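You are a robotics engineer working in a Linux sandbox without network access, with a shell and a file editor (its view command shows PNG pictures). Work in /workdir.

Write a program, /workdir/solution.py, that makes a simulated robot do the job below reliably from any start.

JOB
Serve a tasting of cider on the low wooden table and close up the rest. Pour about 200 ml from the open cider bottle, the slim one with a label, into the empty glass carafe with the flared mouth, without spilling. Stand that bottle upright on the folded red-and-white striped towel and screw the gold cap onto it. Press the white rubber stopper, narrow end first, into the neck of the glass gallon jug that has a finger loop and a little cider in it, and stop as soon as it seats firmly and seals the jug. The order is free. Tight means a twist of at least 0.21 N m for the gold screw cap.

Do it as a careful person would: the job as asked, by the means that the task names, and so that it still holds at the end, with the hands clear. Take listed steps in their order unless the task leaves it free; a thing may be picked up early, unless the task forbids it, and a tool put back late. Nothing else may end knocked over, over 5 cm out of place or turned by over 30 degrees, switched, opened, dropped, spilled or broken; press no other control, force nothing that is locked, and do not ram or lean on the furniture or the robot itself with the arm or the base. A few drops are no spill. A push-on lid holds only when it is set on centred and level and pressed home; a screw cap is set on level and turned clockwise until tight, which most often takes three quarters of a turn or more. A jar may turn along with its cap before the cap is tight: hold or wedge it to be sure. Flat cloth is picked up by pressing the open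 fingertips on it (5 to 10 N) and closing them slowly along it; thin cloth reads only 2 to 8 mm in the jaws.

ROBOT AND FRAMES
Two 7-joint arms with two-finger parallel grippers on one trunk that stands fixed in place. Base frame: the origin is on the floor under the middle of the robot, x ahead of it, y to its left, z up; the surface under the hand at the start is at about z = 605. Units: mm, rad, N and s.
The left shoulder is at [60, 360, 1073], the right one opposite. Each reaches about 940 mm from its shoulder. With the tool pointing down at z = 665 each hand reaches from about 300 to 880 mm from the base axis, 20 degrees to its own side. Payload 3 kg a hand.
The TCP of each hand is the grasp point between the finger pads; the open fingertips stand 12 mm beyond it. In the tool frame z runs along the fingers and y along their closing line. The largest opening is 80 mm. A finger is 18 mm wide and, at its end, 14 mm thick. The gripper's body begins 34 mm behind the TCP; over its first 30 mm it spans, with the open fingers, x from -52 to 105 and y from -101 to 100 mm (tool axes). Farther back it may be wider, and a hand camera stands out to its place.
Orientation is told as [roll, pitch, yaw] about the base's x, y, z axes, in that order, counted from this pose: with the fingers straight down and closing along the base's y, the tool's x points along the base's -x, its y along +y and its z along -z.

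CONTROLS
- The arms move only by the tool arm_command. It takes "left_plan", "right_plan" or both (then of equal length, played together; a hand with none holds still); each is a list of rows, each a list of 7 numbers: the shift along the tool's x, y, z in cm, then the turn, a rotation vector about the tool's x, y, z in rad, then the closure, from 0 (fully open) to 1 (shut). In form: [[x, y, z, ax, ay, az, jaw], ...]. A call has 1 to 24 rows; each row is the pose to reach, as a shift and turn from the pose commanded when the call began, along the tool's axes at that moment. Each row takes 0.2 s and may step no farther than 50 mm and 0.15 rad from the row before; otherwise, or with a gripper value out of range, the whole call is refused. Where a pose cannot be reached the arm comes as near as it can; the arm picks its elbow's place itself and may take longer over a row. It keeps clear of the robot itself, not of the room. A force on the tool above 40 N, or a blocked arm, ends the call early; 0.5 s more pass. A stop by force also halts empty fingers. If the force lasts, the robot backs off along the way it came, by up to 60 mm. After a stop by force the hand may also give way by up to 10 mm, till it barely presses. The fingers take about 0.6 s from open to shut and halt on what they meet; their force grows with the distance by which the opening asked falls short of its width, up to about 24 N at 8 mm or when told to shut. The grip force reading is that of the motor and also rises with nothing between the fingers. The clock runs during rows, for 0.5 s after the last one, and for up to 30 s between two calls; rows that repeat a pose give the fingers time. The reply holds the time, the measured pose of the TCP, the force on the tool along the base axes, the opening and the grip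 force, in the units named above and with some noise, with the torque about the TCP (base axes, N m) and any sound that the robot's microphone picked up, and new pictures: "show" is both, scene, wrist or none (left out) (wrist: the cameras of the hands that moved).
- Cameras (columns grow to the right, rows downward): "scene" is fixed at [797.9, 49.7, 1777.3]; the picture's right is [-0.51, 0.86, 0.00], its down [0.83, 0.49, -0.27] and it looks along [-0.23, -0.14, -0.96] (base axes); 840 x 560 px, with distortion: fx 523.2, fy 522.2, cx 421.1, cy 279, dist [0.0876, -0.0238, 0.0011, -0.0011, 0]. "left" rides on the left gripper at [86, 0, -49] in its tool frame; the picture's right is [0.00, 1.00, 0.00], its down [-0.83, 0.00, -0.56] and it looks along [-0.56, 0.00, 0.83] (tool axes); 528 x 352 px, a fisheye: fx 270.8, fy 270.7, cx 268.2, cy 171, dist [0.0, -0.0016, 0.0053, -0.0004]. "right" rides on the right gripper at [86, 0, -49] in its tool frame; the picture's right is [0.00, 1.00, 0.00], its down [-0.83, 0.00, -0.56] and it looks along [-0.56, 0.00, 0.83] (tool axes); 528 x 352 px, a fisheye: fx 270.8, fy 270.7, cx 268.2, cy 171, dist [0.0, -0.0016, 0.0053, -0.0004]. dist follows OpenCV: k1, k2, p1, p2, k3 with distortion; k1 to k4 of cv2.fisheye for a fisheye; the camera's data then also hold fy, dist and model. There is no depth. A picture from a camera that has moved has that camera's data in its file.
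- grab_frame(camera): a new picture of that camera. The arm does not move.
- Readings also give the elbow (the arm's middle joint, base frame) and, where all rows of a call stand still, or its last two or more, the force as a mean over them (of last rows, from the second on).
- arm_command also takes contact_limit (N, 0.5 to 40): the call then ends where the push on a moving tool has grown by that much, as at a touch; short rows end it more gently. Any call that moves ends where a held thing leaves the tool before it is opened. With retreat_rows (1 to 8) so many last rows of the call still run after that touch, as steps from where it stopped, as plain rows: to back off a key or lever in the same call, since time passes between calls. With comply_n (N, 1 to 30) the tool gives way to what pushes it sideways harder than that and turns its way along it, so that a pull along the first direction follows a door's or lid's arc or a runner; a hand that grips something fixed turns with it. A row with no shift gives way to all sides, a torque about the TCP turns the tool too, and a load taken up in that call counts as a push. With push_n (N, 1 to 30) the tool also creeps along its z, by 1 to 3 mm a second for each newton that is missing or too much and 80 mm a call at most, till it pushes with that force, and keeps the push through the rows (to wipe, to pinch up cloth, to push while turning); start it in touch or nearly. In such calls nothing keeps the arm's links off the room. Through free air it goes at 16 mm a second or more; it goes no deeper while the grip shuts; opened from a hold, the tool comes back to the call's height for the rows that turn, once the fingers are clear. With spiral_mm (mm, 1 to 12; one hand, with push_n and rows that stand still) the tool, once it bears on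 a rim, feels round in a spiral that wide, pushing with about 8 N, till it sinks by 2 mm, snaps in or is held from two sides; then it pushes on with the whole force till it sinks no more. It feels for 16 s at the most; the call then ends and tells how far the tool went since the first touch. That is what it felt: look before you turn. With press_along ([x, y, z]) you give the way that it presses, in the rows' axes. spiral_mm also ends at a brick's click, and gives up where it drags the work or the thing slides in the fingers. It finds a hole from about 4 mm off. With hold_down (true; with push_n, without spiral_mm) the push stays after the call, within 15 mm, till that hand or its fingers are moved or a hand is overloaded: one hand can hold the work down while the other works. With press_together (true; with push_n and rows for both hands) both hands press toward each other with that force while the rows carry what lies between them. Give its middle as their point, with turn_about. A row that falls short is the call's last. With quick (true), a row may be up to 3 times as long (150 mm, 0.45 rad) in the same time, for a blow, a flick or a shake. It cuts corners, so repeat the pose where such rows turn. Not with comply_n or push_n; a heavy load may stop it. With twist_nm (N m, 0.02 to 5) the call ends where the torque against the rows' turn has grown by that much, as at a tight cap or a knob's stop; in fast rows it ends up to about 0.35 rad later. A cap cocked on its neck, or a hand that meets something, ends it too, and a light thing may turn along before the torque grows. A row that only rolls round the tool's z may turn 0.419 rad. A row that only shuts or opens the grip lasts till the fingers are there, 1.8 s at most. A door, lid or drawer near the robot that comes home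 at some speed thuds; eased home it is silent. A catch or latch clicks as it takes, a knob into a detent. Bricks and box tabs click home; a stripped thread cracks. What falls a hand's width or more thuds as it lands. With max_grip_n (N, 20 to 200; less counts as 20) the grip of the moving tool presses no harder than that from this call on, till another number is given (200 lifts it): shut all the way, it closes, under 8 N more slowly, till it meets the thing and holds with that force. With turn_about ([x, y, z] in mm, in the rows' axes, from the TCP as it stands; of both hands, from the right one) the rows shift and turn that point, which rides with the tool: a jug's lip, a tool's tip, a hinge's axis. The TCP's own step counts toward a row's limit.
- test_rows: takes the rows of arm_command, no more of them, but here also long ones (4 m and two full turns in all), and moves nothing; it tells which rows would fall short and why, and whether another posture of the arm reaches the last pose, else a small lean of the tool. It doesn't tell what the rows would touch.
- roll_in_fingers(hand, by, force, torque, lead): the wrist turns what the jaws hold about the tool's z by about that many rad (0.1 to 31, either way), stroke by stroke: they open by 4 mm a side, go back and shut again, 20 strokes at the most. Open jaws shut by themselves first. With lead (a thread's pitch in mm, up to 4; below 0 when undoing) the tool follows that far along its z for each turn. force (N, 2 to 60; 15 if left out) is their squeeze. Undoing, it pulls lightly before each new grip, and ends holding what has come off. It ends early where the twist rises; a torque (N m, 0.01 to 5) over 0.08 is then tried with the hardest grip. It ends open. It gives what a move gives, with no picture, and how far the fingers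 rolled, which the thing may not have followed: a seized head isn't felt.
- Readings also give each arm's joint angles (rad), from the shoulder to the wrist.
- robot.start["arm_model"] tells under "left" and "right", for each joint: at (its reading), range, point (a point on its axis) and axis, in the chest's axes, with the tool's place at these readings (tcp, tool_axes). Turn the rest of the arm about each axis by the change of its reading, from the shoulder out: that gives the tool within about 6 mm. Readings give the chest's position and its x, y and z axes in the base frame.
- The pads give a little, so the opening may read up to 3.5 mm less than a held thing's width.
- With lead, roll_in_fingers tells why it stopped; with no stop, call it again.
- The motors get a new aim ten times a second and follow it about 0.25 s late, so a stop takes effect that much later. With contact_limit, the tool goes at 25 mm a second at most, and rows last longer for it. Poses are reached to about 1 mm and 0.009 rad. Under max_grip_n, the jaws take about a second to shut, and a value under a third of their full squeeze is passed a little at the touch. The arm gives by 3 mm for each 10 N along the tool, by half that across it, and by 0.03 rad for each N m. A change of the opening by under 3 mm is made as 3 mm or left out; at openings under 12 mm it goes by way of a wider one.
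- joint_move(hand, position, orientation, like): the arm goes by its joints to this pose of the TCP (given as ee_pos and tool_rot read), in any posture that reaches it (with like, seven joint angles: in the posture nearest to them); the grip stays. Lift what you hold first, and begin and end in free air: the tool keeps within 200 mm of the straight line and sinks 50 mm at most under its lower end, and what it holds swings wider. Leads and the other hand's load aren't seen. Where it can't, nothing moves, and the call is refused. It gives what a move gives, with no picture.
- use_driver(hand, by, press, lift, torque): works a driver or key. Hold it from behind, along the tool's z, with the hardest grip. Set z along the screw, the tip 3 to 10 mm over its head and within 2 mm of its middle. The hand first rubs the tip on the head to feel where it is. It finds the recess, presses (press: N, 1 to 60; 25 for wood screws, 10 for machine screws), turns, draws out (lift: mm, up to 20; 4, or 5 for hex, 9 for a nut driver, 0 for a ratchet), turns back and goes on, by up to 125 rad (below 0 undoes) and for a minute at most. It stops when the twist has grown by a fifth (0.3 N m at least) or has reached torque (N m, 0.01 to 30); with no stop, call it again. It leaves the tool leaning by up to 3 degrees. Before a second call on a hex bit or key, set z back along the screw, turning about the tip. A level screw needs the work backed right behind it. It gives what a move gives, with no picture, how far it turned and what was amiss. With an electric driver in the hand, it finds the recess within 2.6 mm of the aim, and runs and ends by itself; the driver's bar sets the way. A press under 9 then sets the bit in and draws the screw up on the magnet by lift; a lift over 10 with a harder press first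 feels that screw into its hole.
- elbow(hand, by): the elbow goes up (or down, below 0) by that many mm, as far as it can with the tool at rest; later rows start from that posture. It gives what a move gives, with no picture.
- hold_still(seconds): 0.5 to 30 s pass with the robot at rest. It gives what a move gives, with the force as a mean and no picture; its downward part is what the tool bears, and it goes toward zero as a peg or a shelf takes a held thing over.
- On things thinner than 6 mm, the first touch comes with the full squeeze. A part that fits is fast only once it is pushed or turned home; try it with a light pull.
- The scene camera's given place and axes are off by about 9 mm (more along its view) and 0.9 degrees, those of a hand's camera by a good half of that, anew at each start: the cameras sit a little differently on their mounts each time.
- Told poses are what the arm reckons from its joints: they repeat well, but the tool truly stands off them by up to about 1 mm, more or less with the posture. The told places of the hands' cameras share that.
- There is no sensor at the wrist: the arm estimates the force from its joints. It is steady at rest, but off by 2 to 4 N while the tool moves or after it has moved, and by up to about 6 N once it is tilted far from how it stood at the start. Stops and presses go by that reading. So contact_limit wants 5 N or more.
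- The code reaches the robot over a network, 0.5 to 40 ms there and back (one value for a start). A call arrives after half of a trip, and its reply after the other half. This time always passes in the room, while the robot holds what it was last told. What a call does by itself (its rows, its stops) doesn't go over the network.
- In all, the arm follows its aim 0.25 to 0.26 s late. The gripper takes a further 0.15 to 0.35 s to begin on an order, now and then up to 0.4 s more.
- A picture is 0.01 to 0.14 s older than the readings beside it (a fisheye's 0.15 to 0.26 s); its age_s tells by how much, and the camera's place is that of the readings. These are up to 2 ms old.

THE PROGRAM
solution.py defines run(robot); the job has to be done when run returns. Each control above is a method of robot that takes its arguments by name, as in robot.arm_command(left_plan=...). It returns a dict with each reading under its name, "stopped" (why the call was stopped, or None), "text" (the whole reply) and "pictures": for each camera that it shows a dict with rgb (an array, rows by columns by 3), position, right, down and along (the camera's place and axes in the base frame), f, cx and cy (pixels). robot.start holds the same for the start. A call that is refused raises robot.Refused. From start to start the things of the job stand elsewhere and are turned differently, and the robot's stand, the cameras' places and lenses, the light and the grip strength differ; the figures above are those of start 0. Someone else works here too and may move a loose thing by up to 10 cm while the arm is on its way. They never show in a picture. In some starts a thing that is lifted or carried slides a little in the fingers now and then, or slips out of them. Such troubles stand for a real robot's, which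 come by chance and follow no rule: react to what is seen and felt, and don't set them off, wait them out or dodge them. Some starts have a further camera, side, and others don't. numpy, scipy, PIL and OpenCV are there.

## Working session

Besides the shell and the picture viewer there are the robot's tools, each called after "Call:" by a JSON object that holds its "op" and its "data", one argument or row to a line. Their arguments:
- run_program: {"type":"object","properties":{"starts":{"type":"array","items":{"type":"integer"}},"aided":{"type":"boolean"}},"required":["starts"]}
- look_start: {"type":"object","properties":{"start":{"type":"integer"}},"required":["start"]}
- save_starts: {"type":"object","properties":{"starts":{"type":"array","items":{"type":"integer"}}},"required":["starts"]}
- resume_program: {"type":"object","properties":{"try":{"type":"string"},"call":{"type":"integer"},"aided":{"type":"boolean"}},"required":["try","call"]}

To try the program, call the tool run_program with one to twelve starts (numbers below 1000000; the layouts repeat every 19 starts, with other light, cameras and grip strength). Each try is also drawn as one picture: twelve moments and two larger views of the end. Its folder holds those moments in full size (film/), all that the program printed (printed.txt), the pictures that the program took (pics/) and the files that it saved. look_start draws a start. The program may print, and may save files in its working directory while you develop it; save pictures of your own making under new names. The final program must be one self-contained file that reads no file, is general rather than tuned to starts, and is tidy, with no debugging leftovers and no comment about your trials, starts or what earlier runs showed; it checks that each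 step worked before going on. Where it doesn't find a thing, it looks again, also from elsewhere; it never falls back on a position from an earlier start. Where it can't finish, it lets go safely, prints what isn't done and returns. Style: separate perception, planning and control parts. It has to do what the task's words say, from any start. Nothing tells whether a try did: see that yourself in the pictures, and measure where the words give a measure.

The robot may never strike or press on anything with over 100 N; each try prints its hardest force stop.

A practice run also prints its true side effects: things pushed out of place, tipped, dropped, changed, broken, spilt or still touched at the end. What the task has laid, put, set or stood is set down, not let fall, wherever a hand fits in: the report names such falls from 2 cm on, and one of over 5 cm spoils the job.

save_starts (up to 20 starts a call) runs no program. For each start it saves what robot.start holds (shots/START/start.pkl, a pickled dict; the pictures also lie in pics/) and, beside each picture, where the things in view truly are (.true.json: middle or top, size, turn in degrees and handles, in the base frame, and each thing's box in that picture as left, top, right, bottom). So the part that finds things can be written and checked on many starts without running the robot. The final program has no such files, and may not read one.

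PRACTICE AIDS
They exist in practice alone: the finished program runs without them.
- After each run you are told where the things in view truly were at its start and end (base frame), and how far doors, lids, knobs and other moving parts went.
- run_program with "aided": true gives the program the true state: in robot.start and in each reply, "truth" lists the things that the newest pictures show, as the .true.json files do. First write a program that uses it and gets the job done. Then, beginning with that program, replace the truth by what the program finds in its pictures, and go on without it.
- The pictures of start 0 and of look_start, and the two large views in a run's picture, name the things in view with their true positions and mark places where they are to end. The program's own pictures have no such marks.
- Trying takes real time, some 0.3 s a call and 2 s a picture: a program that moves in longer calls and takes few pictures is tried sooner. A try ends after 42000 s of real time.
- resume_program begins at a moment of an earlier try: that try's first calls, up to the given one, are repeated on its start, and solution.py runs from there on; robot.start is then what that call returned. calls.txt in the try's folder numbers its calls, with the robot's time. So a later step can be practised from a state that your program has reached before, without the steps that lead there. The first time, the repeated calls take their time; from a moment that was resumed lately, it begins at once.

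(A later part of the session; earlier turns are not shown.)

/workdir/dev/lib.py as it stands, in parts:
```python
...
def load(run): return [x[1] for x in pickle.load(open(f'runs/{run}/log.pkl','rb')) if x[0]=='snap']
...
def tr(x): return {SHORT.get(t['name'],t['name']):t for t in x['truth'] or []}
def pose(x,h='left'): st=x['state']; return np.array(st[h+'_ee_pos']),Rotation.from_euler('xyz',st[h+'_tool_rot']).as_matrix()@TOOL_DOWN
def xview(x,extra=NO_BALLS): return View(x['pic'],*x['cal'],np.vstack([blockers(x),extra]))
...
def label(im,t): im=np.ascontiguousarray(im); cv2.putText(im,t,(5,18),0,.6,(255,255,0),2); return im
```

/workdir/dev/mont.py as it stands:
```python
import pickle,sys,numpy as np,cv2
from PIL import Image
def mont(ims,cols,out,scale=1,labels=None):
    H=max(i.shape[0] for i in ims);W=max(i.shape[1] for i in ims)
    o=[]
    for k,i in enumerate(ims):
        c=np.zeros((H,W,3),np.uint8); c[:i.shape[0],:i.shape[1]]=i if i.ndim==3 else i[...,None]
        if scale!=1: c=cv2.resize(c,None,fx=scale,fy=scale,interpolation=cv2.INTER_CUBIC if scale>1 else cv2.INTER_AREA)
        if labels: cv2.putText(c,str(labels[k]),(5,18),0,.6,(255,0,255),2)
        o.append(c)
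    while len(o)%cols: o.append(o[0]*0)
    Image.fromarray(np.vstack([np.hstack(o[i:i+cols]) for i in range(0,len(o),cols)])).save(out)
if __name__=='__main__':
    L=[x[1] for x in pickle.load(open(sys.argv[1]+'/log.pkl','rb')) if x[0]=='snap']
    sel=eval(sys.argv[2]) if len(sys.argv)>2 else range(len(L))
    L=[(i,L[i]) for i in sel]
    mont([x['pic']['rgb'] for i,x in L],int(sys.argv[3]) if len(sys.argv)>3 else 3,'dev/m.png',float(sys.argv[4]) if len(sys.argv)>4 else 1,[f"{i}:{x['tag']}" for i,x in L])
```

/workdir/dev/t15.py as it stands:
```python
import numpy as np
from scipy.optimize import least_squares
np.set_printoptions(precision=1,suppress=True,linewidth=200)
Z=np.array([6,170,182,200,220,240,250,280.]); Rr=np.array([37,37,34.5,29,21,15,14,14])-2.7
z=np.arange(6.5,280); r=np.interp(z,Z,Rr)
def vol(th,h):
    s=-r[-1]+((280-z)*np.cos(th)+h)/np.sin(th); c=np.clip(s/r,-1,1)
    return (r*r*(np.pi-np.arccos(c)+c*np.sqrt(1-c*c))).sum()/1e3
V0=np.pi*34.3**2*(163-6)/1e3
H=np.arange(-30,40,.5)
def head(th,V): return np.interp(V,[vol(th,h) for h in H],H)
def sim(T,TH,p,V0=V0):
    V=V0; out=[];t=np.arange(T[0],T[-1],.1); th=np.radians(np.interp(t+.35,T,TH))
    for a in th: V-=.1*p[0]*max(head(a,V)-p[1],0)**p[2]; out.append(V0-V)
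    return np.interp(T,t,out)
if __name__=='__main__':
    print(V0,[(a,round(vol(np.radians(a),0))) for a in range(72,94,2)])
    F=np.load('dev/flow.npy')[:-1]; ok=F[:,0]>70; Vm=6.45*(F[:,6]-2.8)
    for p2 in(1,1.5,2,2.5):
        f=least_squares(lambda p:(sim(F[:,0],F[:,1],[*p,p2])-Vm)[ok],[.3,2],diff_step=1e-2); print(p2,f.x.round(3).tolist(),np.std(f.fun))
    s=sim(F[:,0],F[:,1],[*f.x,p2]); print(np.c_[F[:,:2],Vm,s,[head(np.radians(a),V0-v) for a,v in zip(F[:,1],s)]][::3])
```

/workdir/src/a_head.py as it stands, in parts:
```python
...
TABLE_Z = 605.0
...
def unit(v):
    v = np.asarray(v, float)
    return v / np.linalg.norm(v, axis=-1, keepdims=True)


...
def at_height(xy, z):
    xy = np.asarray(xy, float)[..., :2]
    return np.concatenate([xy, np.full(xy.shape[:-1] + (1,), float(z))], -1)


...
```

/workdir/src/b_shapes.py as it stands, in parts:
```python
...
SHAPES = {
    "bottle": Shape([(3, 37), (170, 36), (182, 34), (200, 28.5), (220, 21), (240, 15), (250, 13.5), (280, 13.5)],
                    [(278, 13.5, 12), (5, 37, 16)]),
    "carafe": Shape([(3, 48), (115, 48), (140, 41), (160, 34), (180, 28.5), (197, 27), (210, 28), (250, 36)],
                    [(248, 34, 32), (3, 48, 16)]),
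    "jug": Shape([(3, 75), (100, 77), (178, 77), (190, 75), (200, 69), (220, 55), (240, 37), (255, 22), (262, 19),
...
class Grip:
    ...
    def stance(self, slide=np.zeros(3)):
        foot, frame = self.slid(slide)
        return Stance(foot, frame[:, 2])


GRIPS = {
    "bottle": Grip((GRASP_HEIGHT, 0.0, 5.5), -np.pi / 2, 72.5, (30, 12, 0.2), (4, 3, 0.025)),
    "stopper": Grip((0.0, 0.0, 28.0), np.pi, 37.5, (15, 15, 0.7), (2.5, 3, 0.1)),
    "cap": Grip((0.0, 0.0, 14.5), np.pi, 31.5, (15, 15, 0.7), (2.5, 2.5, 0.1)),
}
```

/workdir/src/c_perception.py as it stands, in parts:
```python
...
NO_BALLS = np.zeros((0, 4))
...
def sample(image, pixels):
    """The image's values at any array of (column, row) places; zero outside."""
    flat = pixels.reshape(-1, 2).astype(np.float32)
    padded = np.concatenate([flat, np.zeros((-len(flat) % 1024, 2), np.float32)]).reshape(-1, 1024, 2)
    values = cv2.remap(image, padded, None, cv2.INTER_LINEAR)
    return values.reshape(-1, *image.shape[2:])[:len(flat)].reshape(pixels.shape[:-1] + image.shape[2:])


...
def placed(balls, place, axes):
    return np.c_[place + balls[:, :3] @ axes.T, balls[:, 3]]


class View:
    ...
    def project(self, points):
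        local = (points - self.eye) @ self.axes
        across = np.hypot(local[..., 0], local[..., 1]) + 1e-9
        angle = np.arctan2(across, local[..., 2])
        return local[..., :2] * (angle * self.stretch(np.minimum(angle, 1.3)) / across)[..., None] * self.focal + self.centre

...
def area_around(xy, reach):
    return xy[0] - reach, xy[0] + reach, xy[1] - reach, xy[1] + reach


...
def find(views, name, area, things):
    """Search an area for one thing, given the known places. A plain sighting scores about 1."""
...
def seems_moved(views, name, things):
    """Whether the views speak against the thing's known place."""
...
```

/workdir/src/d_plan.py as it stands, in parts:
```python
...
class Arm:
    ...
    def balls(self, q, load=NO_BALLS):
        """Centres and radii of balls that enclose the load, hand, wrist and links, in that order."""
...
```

View /workdir/dev/m.png

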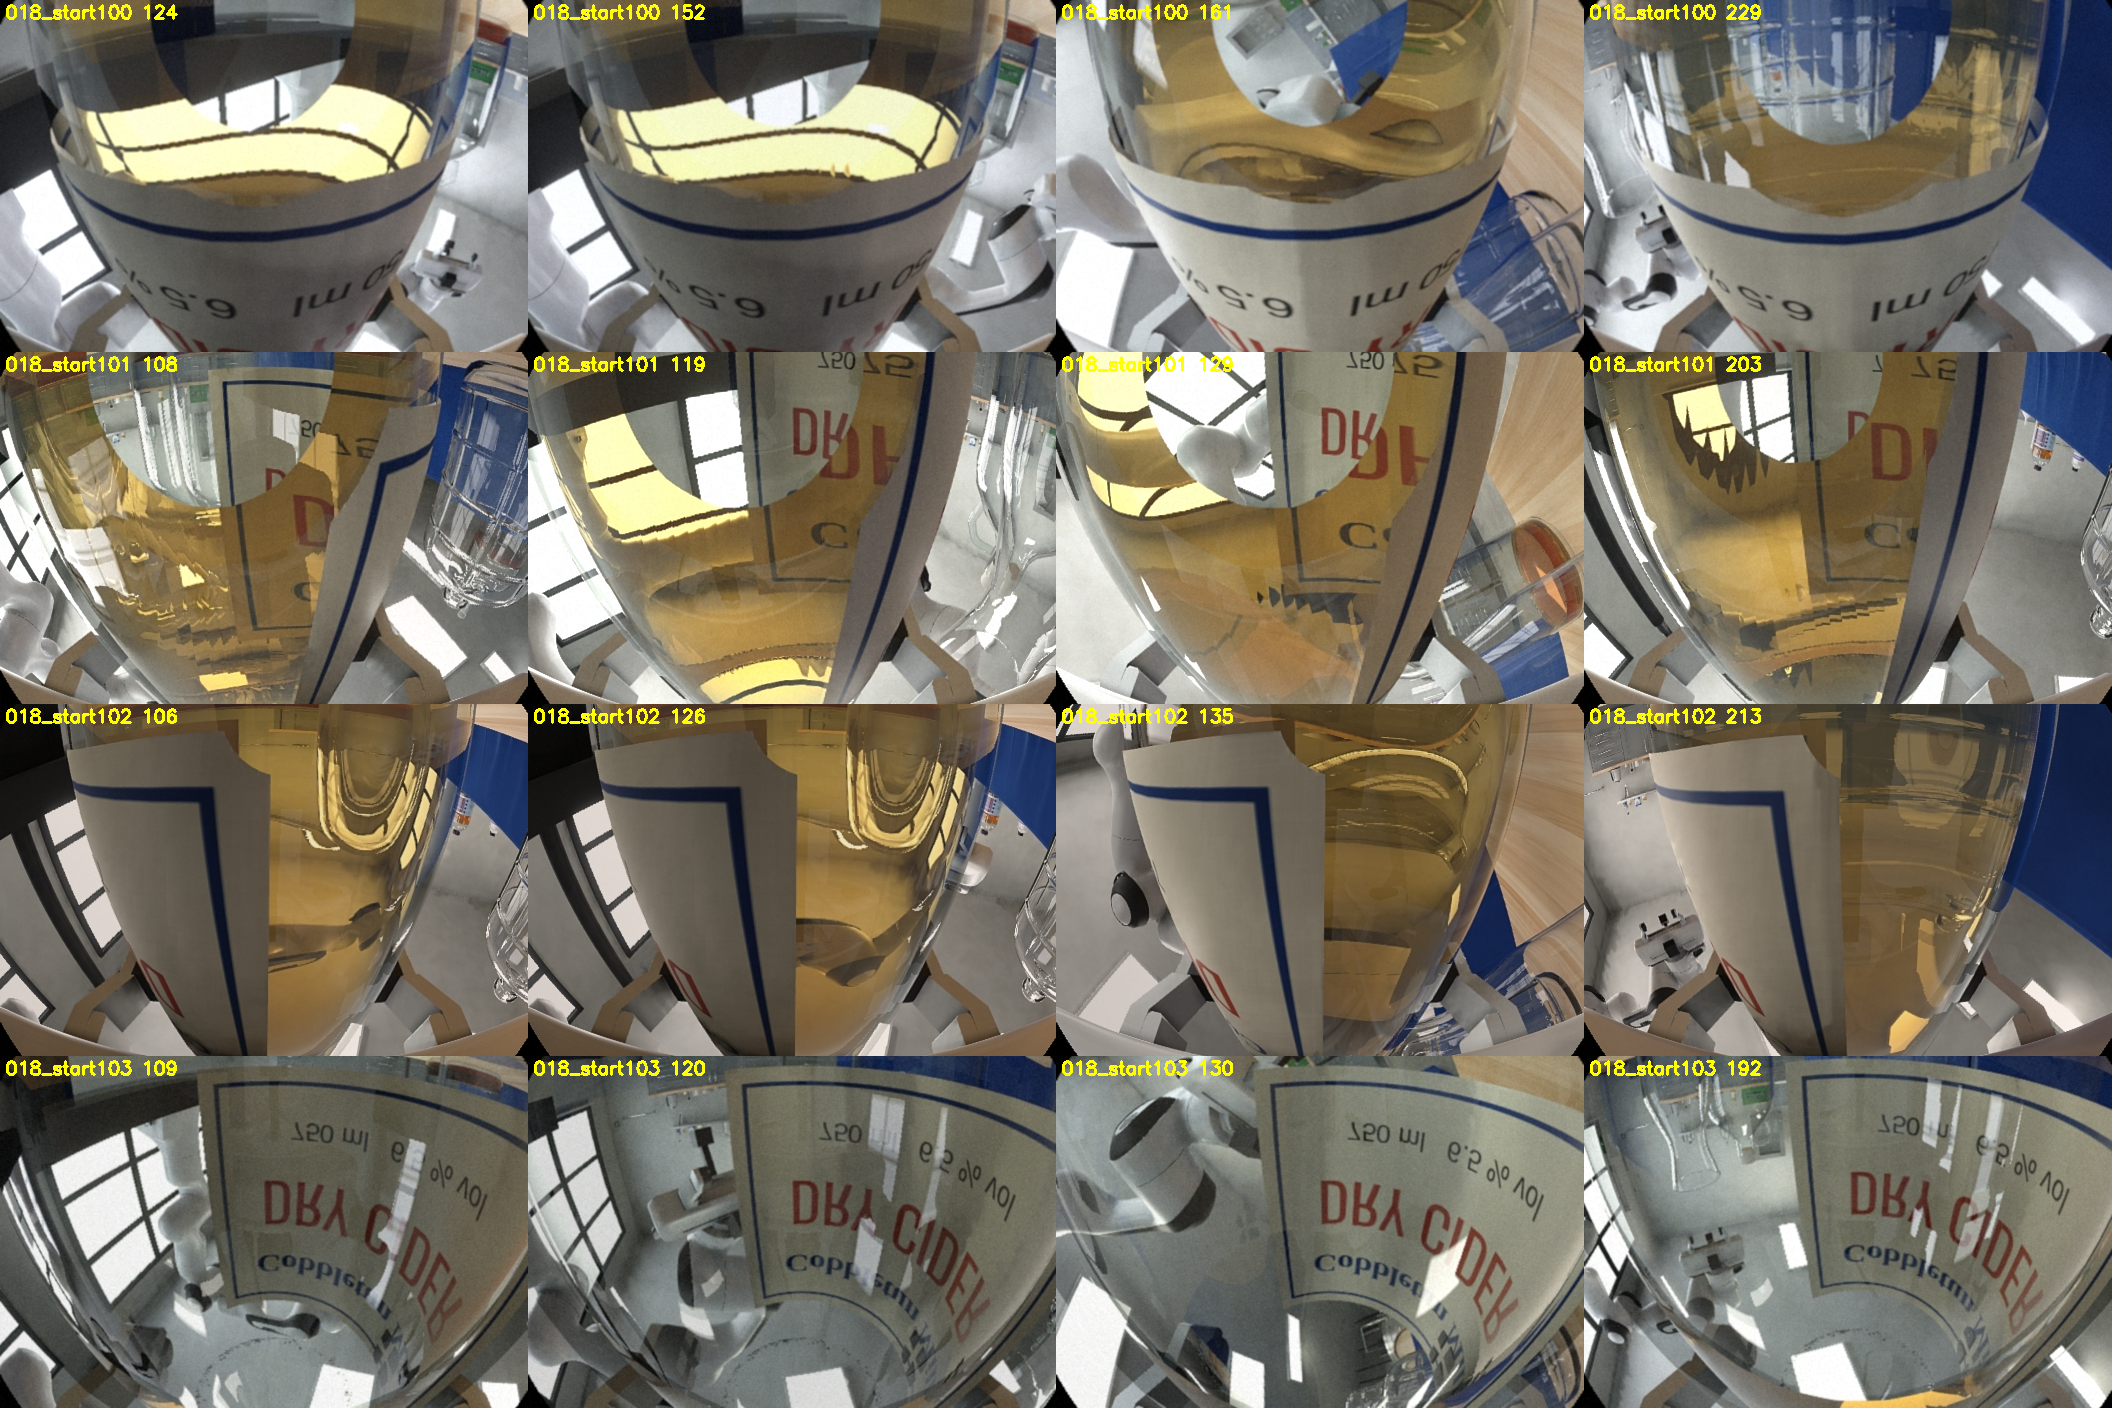

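```bash
cd /workdir && cat > dev/x1.py <<'E'
from lib import *
ims=[]
for run in sys.argv[1:]:
  T={}
  for x in load(run):
    for n,t in tr(x).items(): T[n]=np.array(t['centre'][:2])
    if x['cal'] in (None,()) or not x['places'] or 'check_hold' in x['tag'] or 'take_hold' in x['tag']: continue
    ex=NO_BALLS
    for h,g in x['gripped'].items():
        if g not in x['places']: ex=np.vstack([ex,placed(GRIPS[g].stance().balls(SHAPES[g]),*pose(x,h))])
    v=xview(x,ex); out=[]
    for n,xy in x['places'].items():
        if n in x['gripped'].values(): continue
        here=find([v],n,area_around(xy,3.5),x['places'])
        if here.shown<.6: continue
        if here.score<.8:
            best=find([v],n,area_around(xy,120),x['places'])
            al=seems_moved([v],n,x['places'])
            out.append(f"{n} {here.score:.2f}/{here.shown:.2f} best {best.score:.2f}@{np.linalg.norm(best.xy-xy):.0f} err {np.linalg.norm(T.get(n,xy)-xy):.0f}"+(' ALARM' if al else ''))
            if al:
                im=x['pic']['rgb'].copy(); p=v.project(at_height(xy,TABLE_Z+8)); q=v.project(at_height(best.xy,TABLE_Z+8))
                cv2.circle(im,tuple(p.astype(int)),6,(255,0,255),1); cv2.circle(im,tuple(q.astype(int)),6,(0,255,0),1); ims.append(label(im,f"{run} {x['n']} {n}"))
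    if out: print(run,x['n'],x['cam'],x['tag'][:38],' | '.join(out))
if ims: mont(ims[:16],4,'dev/m.png')
E
python3 dev/x1.py 018_start100 018_start101 018_start102 018_start103
```

```text
018_start100 38 left view<review<take_closure<stopper_jug stopper 0.66/1.00 best 0.69@8 err 0
018_start100 39 right view<review<take_closure<stopper_jug towel 0.16/0.95 best 0.16@6 err 1 ALARM
018_start100 42 right view<review<take_closure<stopper_jug towel 0.00/0.86 best -0.00@170 err 1 ALARM
018_start100 47 right view<settled_view<locate<regroup carboy 0.69/0.72 best 0.86@12 err 1
018_start100 52 left view<review<take_closure<stopper_jug stopper 0.64/1.00 best 0.68@8 err 0
018_start100 53 right view<review<take_closure<stopper_jug towel 0.16/0.95 best 0.16@6 err 1 ALARM
018_start100 56 right view<review<take_closure<stopper_jug towel 0.00/0.86 best -0.00@170 err 1 ALARM
018_start100 72 right view<review<set_on_mouth<stopper_jug carboy 0.73/0.86 best 0.83@12 err 1
018_start100 112 right view<review<take_bottle<serve jug 0.79/1.00 best 0.81@20 err 1 | towel 0.00/0.71 best -0.00@170 err 1
018_start100 115 left view<review<take_bottle<serve jug 0.71/0.60 best 0.71@12 err 1
018_start100 116 right view<review<take_bottle<serve carafe 0.64/1.00 best 0.64@2 err 0 | towel -0.00/0.71 best -0.00@170 err 1
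018_start100 119 left view<review<take_bottle<serve jug 0.69/0.99 best 0.73@20 err 1
018_start100 120 right view<review<take_bottle<serve jug 0.79/1.00 best 0.80@19 err 1 | carafe 0.60/1.00 best 0.60@2 err 0 | towel -0.00/0.71 best -0.00@170 err 1
018_start100 130 right view<review<check_aim<bring_lip_over_m carafe 0.47/1.00 best 0.50@17 err 0
018_start100 135 right view<settled_view<locate<regroup towel 0.51/1.00 best 0.51@4 err 1
018_start100 151 right view<review<check_aim<bring_lip_over_m carafe 0.48/1.00 best 0.50@16 err 1
018_start100 156 right view<review<check_aim<bring_lip_over_m carafe 0.51/1.00 best 0.51@5 err 1
018_start100 160 right view<review<check_aim<bring_lip_over_m carafe 0.46/1.00 best 0.47@5 err 1
018_start100 164 right view<settled_view<serve carafe 0.50/1.00 best 0.50@4 err 1
018_start100 166 right view<measure<fill<serve carafe 0.49/1.00 best 0.49@5 err 1
018_start100 169 right view<measure<fill<serve carafe 0.48/1.00 best 0.49@4 err 1
018_start100 176 right view<review<stand_for_capping<cap_bott jug 0.78/1.00 best 0.79@18 err 1 | towel 0.00/0.71 best -0.00@170 err 1
018_start100 189 right view<review<take_closure<cap_bottle carafe 0.68/0.63 best 0.68@3 err 1
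018_start100 224 right view<review<stand_on_towel carafe 0.61/1.00 best 0.61@1 err 1 | towel -0.00/0.71 best -0.00@170 err 1
018_start100 228 right view<review<stand_on_towel carafe 0.60/1.00 best 0.60@1 err 1 | towel -0.00/0.67 best -0.00@170 err 1
018_start101 38 left view<review<take_closure<stopper_jug carafe 0.68/1.00 best 0.68@2 err 2
018_start101 103 left view<review<take_bottle<serve carboy 0.22/0.70 best 0.33@21 err 0 | jug 0.38/0.65 best 0.57@97 err 2 | carafe 0.29/0.72 best 0.58@85 err 2
018_start101 104 right view<review<take_bottle<serve carafe 0.78/1.00 best 0.78@1 err 2
018_start101 113 right view<review<check_aim<bring_lip_over_m carafe 0.62/1.00 best 0.63@7 err 2 | towel 0.29/1.00 best 0.29@6 err 1
018_start101 118 right view<review<check_aim<bring_lip_over_m carafe 0.73/1.00 best 0.72@2 err 6 | towel 0.34/1.00 best 0.35@6 err 1
018_start101 122 right view<review<check_aim<bring_lip_over_m carafe 0.68/1.00 best 0.68@3 err 3 | towel 0.34/1.00 best 0.34@9 err 1
018_start101 126 right view<settled_view<serve carafe 0.68/1.00 best 0.68@2 err 6 | towel 0.31/1.00 best 0.31@9 err 1
018_start101 128 right view<measure<fill<serve carafe 0.69/1.00 best 0.69@2 err 6 | towel 0.32/1.00 best 0.33@9 err 1
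018_start101 131 right view<measure<fill<serve carafe 0.69/1.00 best 0.69@3 err 6 | towel 0.32/1.00 best 0.32@9 err 1
018_start101 153 right view<review<take_closure<cap_bottle carboy 0.67/0.68 best 0.71@12 err 1 | cap 0.67/1.00 best 0.98@12 err 12 ALARM
018_start101 158 right view<settled_view<locate<regroup cap 0.75/1.00 best 0.99@12 err 12
018_start101 163 right view<review<take_closure<cap_bottle carboy 0.66/0.63 best 0.74@14 err 1
018_start102 38 left view<review<take_closure<stopper_jug stopper 0.71/1.00 best 0.81@10 err 4
018_start102 58 right view<review<set_on_mouth<stopper_jug bottle 0.75/0.62 best 0.75@6 err 1
018_start102 61 right view<review<set_on_mouth<stopper_jug towel 0.13/0.84 best 0.13@8 err 4
018_start102 94 right view<review<take_bottle<serve towel 0.69/1.00 best 0.69@4 err 4
018_start102 98 right view<review<take_bottle<serve bottle 0.77/1.00 best 0.77@4 err 8 | towel 0.71/1.00 best 0.71@4 err 4
018_start102 101 left view<review<take_bottle<serve jug 0.42/0.66 best 0.68@50 err 1 | carafe 0.50/0.72 best 0.61@120 err 1
018_start102 102 right view<review<take_bottle<serve towel 0.67/1.00 best 0.67@4 err 4
018_start102 111 right view<review<check_aim<bring_lip_over_m towel 0.13/1.00 best 0.14@9 err 4 ALARM
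018_start102 125 right view<review<check_aim<bring_lip_over_m towel 0.13/1.00 best 0.14@9 err 4 ALARM
018_start102 130 right view<review<check_aim<bring_lip_over_m towel 0.13/1.00 best 0.15@9 err 4 ALARM
018_start102 134 right view<review<check_aim<bring_lip_over_m towel 0.13/1.00 best 0.14@9 err 4 ALARM
018_start102 138 right view<settled_view<serve towel 0.13/1.00 best 0.14@9 err 4 ALARM
018_start102 140 right view<measure<fill<serve towel 0.13/1.00 best 0.14@9 err 4 ALARM
018_start102 143 right view<measure<fill<serve towel 0.13/1.00 best 0.14@9 err 4 ALARM
018_start102 150 right view<review<stand_for_capping<cap_bott towel 0.69/1.00 best 0.69@4 err 4 | cap 0.63/0.98 best 0.70@10 err 0
018_start102 164 right view<review<take_closure<cap_bottle cap 0.20/1.00 best 0.20@0 err 0 ALARM
018_start102 172 right view<review<take_closure<cap_bottle cap 0.38/1.00 best 0.38@2 err 2
018_start102 208 right view<review<stand_on_towel towel 0.65/1.00 best 0.65@4 err 4
018_start102 212 right view<review<stand_on_towel towel 0.48/0.90 best 0.48@4 err 4
018_start103 38 left view<review<take_closure<stopper_jug carafe 0.77/1.00 best 0.78@5 err 0
018_start103 39 right view<review<take_closure<stopper_jug towel 0.74/0.91 best 0.74@4 err 5
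018_start103 61 right view<review<set_on_mouth<stopper_jug bottle 0.68/1.00 best 0.74@113 err 1 | towel 0.70/0.78 best 0.77@14 err 5
018_start103 99 left view<review<take_bottle<serve jug 0.41/0.61 best 0.45@51 err 1 | carafe 0.65/0.63 best 0.65@3 err 0
018_start103 103 left view<review<take_bottle<serve jug 0.36/0.98 best 0.49@56 err 1 | carafe 0.62/0.78 best 0.65@6 err 0
018_start103 114 right view<review<check_aim<bring_lip_over_m carboy 0.23/0.81 best 0.26@78 err 4 | carafe 0.78/1.00 best 0.78@4 err 0
018_start103 119 right view<review<check_aim<bring_lip_over_m carboy 0.21/0.81 best 0.25@77 err 4 | carafe 0.75/1.00 best 0.75@1 err 4
018_start103 123 right view<review<check_aim<bring_lip_over_m carboy 0.20/0.81 best 0.26@78 err 4 | carafe 0.78/1.00 best 0.78@0 err 3
018_start103 127 right view<settled_view<serve carboy 0.20/0.81 best 0.24@77 err 4 | carafe 0.76/1.00 best 0.76@0 err 2
018_start103 129 right view<measure<fill<serve carboy 0.20/0.81 best 0.26@77 err 4 | carafe 0.77/1.00 best 0.77@0 err 2
018_start103 132 right view<measure<fill<serve carboy 0.23/0.81 best 0.23@67 err 4 | carafe 0.78/1.00 best 0.78@0 err 2
018_start103 151 right view<review<take_closure<cap_bottle towel 0.66/0.60 best 0.66@4 err 5
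```

View /workdir/dev/m.png

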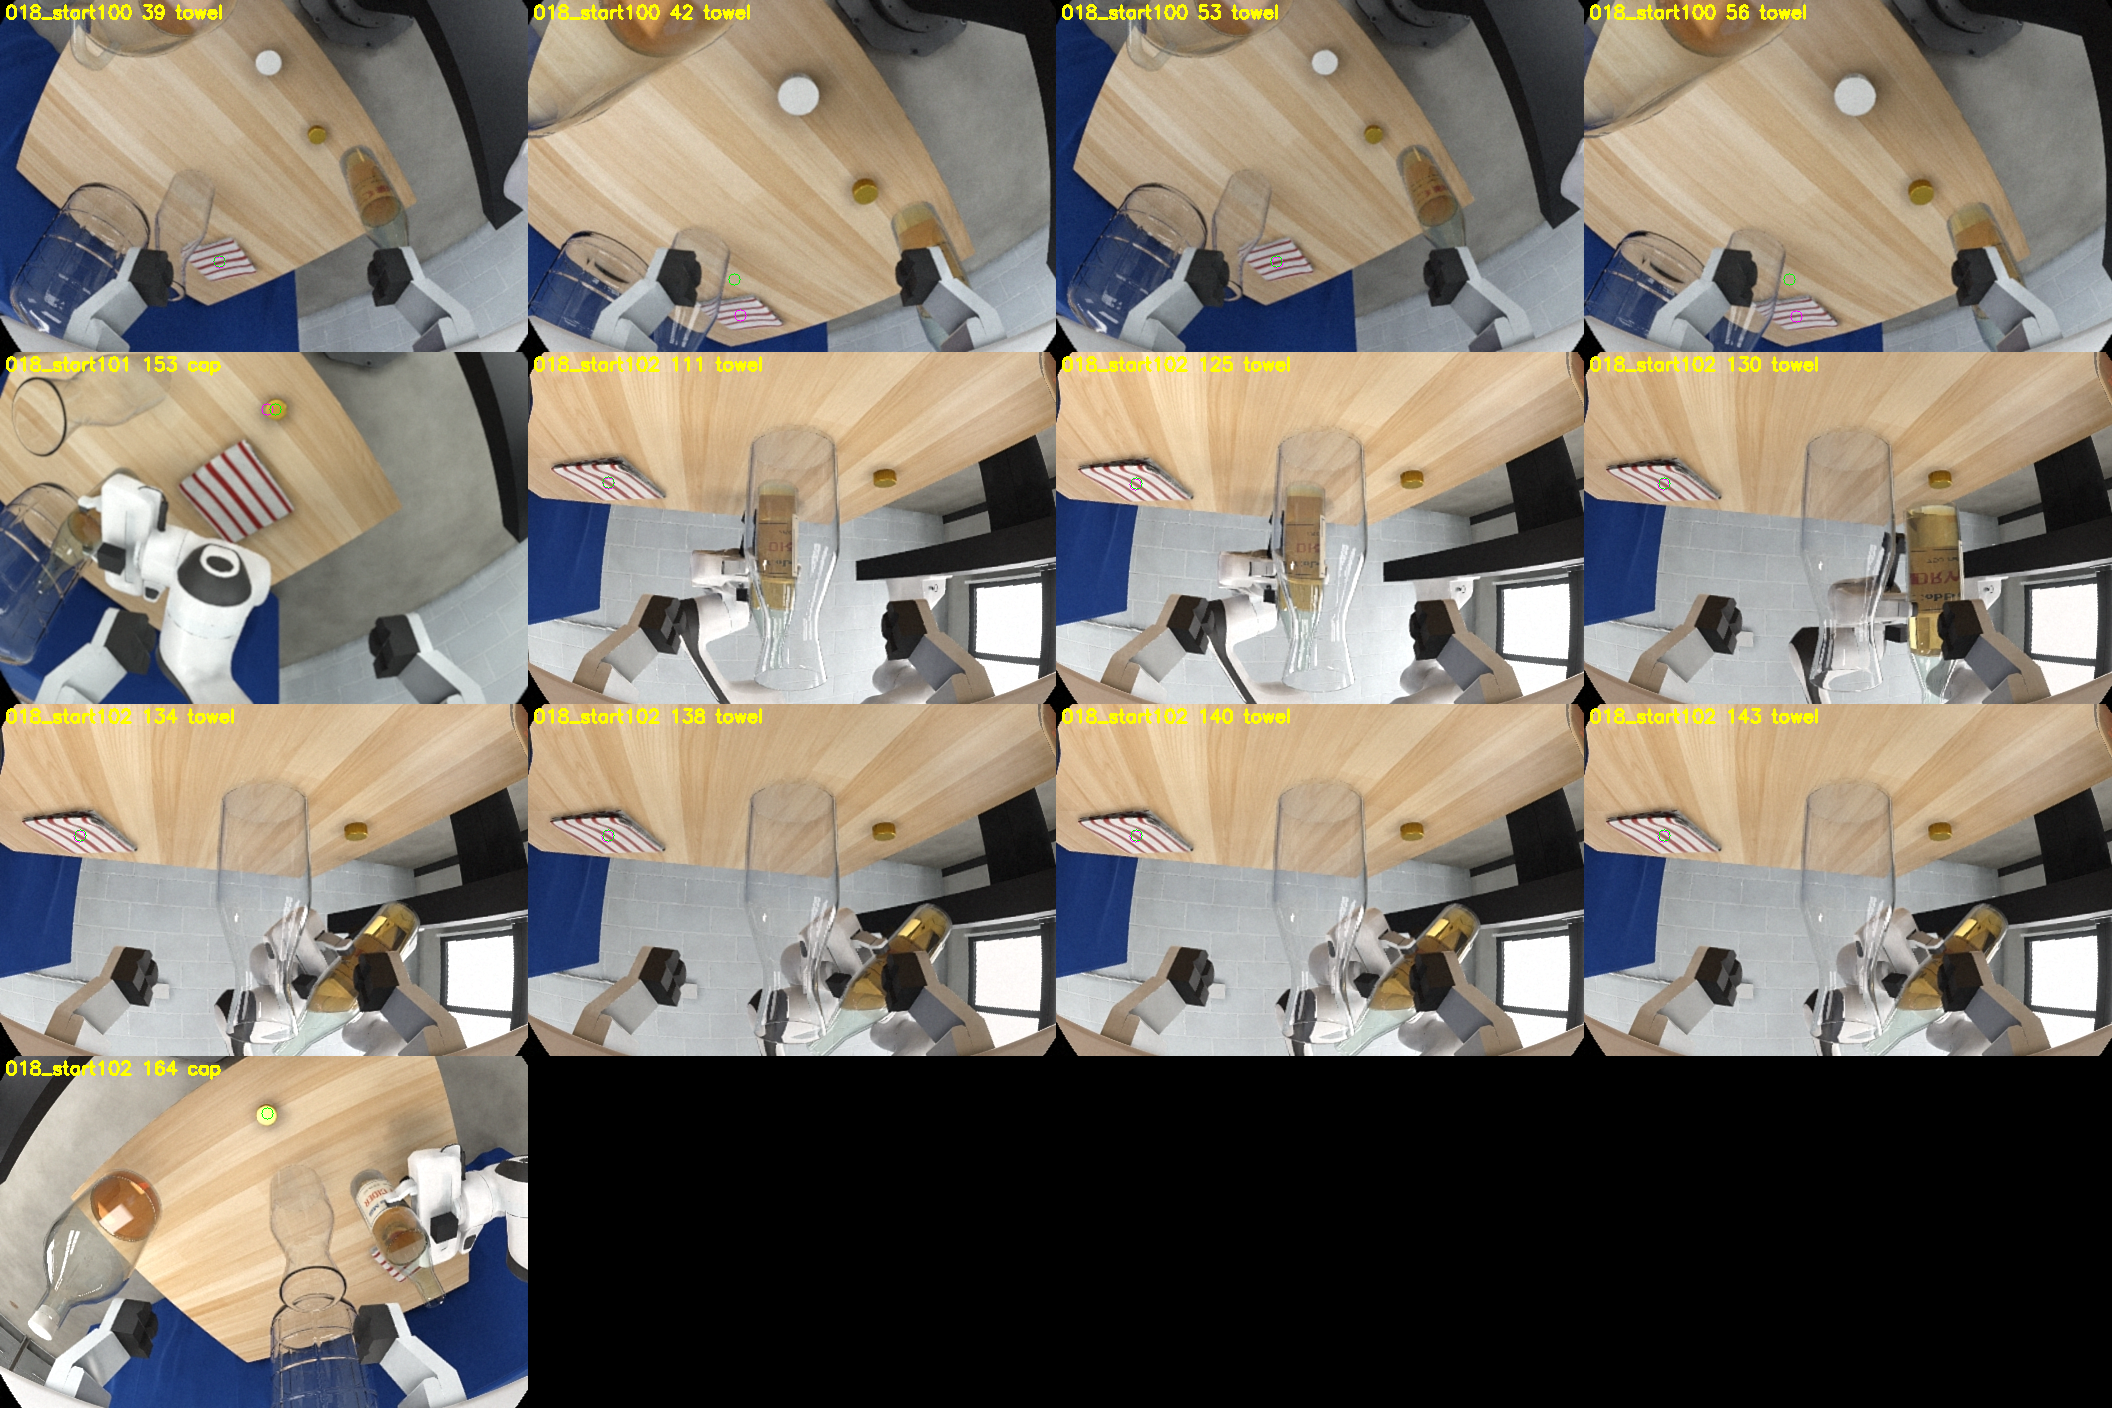

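```bash
cd /workdir && cat > dev/x2.py <<'E'
from lib import *
ims=[]
for run in sys.argv[1:]:
  seen=set()
  for x in load(run):
    if x['cam']!='right' or x['gripped'].get('left')!='bottle' or 'bottle' not in tr(x): continue
    p,R=pose(x); key=(tuple((p//15)),tuple(pose(x,'right')[0]//15))
    if key in seen: continue
    seen.add(key)
    c=np.array(tr(x)['bottle']['centre']); ax=-R[:,0]; v=xview(x); foot=c-140*ax
    side=unit(np.cross(ax,v.eye-c)); hs=np.arange(310,-30,-.6); ss=np.arange(-55,55,.6)
    P=foot+hs[:,None,None]*ax+ss[None,:,None]*side
    im=np.clip(sample(v.rgb,v.project(P)),0,255).astype(np.uint8)
    for h in (0,280): r=int((310-h)/.6); im[r,:15]=(255,0,255); im[r,-15:]=(255,0,255)
    ims.append(label(im,f"{run[-3:]} {x['n']} {np.degrees(np.arccos(ax@unit(v.eye-c))):.0f}"))
mont(ims[:33],11,'dev/m.png'); print(len(ims))
E
python3 dev/x2.py 018_start100 018_start101 018_start102 018_start103
```

```text
56
```

View /workdir/dev/m.png

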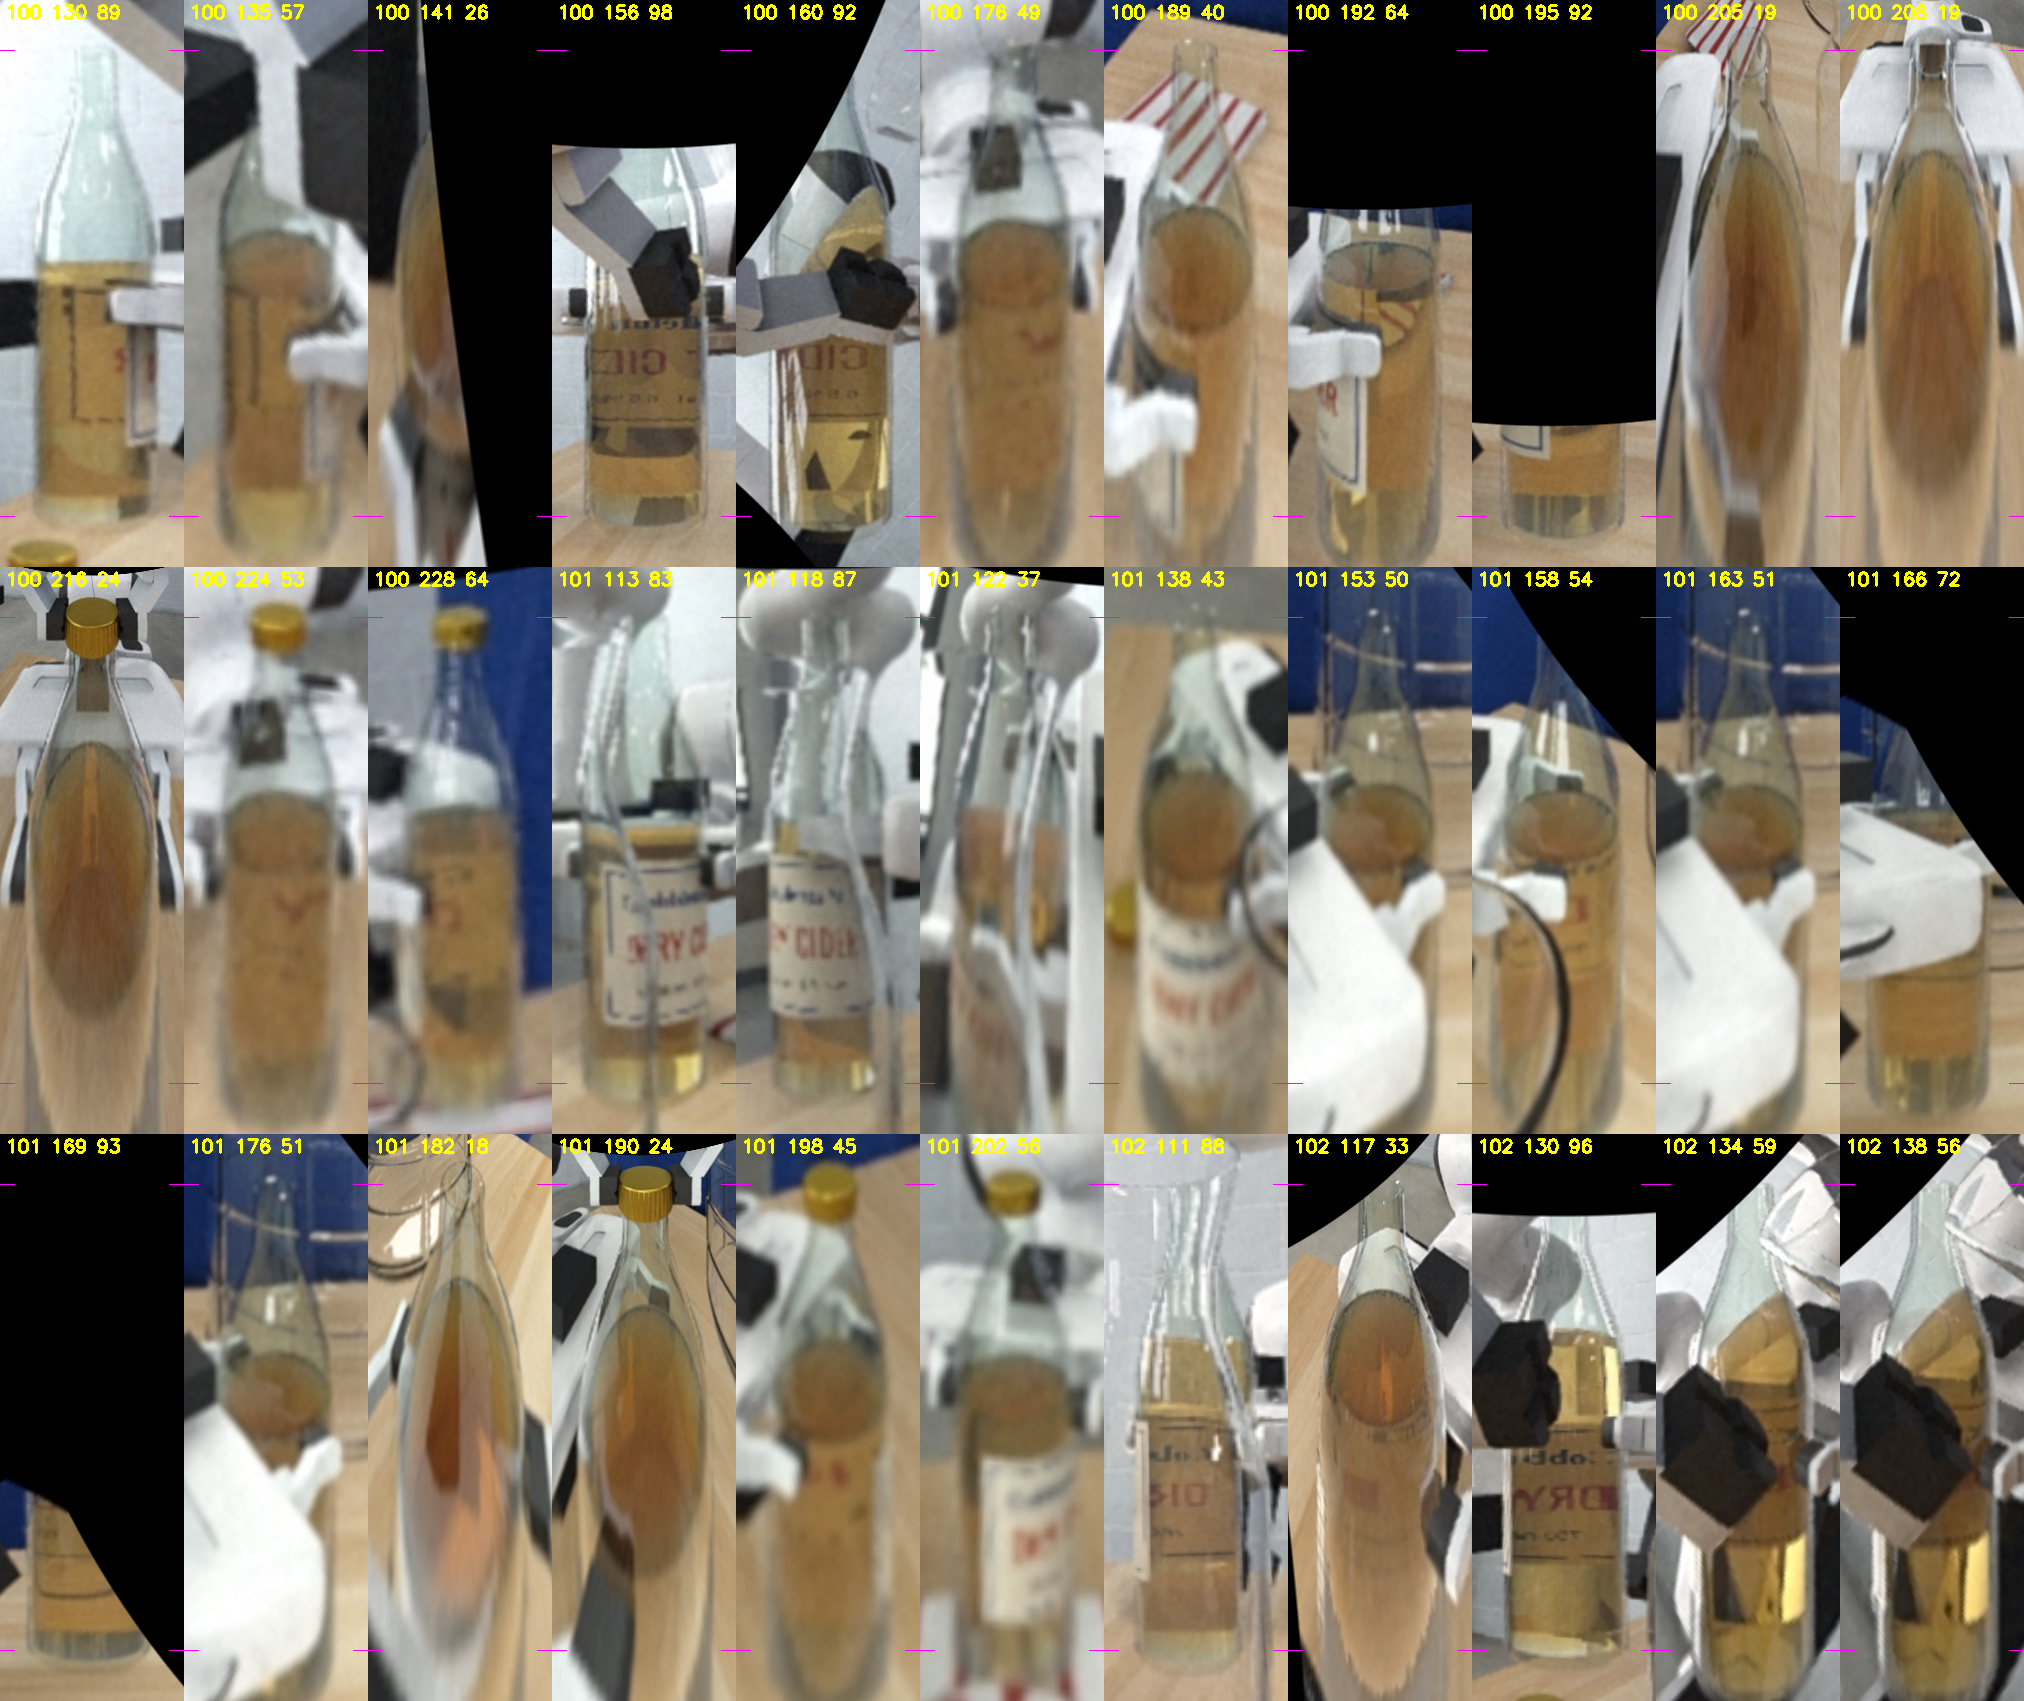

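```bash
cd /workdir && ls runs/012_start16 runs/012_start16/pics | head -30; python3 - <<'E'
import sys; sys.path.insert(0,'dev')
from lib import *
for r in ('011_start16','012_start16'):
    try: X=load(r)
    except Exception as e: print(r,e); continue
    print(r,len(X)); 
    for x in X: 
        p,R=pose(x); print(x['tag'],x['cam'],round(x['state']['clock'],1),np.degrees(np.arccos(-R[2,0])).round(1),end=' ; ')
    print()
E
cat dev/v6.py | head -60
```

```text
runs/012_start16:
calls.txt
film
film.png
log.pkl
pics
printed.txt
solution.py

runs/012_start16/pics:
086_right.json
086_right.png
088_right.json
088_right.png
090_right.json
090_right.png
092_right.json
092_right.png
094_right.json
094_right.png
097_right.json
097_right.png
099_right.json
099_right.png
101_right.json
101_right.png
103_right.json
103_right.png
105_right.json
105_right.png
011_start16 [Errno 2] No such file or directory: 'runs/011_start16/log.pkl'
012_start16 40
p81 right 60.3 80.8 ; p81 right 61.0 80.8 ; p82 right 62.0 82.0 ; p82 right 62.7 82.1 ; p82 right 63.4 82.1 ; p83 right 64.1 82.8 ; p83 right 64.8 83.3 ; p83 right 65.6 82.9 ; p83 right 66.3 83.0 ; p84 right 67.0 84.1 ; p84 right 67.7 84.1 ; p84 right 68.5 83.8 ; p84 right 69.2 83.8 ; p84 right 69.9 83.9 ; p84 right 70.6 84.0 ; p85 right 71.3 85.1 ; p85 right 72.1 85.1 ; p85 right 72.8 85.3 ; p85 right 73.5 84.6 ; p85 right 74.2 85.2 ; p85 right 74.9 84.9 ; p85 right 75.7 85.0 ; p85 right 76.4 85.0 ; p86 right 77.1 86.2 ; p86 right 77.8 85.9 ; p86 right 78.5 86.0 ; p86 right 79.2 86.1 ; p86 right 80.0 85.8 ; p86 right 80.7 85.9 ; p86 right 81.4 86.1 ; p86 right 82.2 86.2 ; p87 right 82.9 86.9 ; p87 right 83.7 87.0 ; p87 right 84.4 87.0 ; p87 right 85.1 87.2 ; p87 right 85.8 86.9 ; p87 right 86.5 87.0 ; p87 right 87.3 86.8 ; p87 right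 88.0 87.0 ; done right 97.4 0.5 ; 
import numpy as np,sys
sys.path.insert(0,'dev')
from t15 import vol
from scipy.interpolate import RegularGridInterpolator as RG
TH=np.arange(60,100.1,1); H=np.arange(-40,40,1.); VV=np.arange(200,760,5.)
HT=RG((TH,VV),np.array([np.interp(VV,[vol(np.radians(t),h) for h in H],H) for t in TH]))
rng=np.random.default_rng(0)
def trial(P,V0,k,h0,ex,verbose=False):
    t=0;th=73.;act=73.;V=V0;out=[];hist=[];peak=0
    def adv(aim,dur):
        nonlocal t,V,act,peak
        a0=act; aim=aim+rng.normal()*.2
        for i in range(int(round(dur/.05))):
            s=np.clip((i*.05-.15)/max(dur-.45,.25),0,1); act=a0+(aim-a0)*s
            q=k*max(HT((max(act,60),V))-h0,0)**ex; V-=q*.05; t+=.05; out.append(V0-V); peak=max(peak,q)
    def see():
        v=out[max(len(out)-11,0)]   # picture age + fall time
        return max(0,(v if v>45 else v*v/45)+rng.normal()*(7 if v>15 else 2))
    while th<96:
        adv(th,.75); hist.append((t,see())); T,W=np.array(hist[-P['n']:]).T
        flow,v=np.polyfit(T-t,W,1) if len(T)>2 else (0,0)
        flow=max(flow,0)
        if verbose: print(round(t,1),round(th,1),round(V0-V),round(v),round(flow,1))
        if v+P['lead']*flow+3>=200: break
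        if v<12: th+=P['ramp']
        else:
            wanted=np.clip((200-v)/P['T'],P['lo'],P['hi'])
            th+=np.clip(.75*(flow/42+P['g']*(wanted-flow)),-.5,.6)
    ts=t; adv(70,1.5); adv(70,1)
    return V0-V,ts,peak
if __name__=='__main__':
  for P in [dict(n=6,lead=1.1,ramp=.8,T=5,lo=7,hi=16,g=.02),dict(n=6,lead=1.1,ramp=.8,T=4,lo=8,hi=18,g=.035),dict(n=5,lead=1.1,ramp=1.,T=4,lo=8,hi=18,g=.035),dict(n=7,lead=1.0,ramp=1.,T=4,lo=8,hi=18,g=.025),dict(n=6,lead=1.0,ramp=1.2,T=4,lo=8,hi=18,g=.025)]:
    R=[]
    for i in range(40):
        k,h0,ex=[(.4,0,1.5),(.52,-5,1),(1.,0,1.5),(.25,0,1.5)][i%4]
        R.append(trial(P,rng.uniform(535,690),k,h0,ex))
    R=np.array(R); print(P,'V',R[:,0].mean().round(),R[:,0].std().round(1),R[:,0].min().round(),R[:,0].max().round(),'t',R[:,1].mean().round(1),R[:,1].max().round(),'Q',R[:,2].mean().round(),R[:,2].max().round())
  trial(P,580,.4,0,1.5,True)
```

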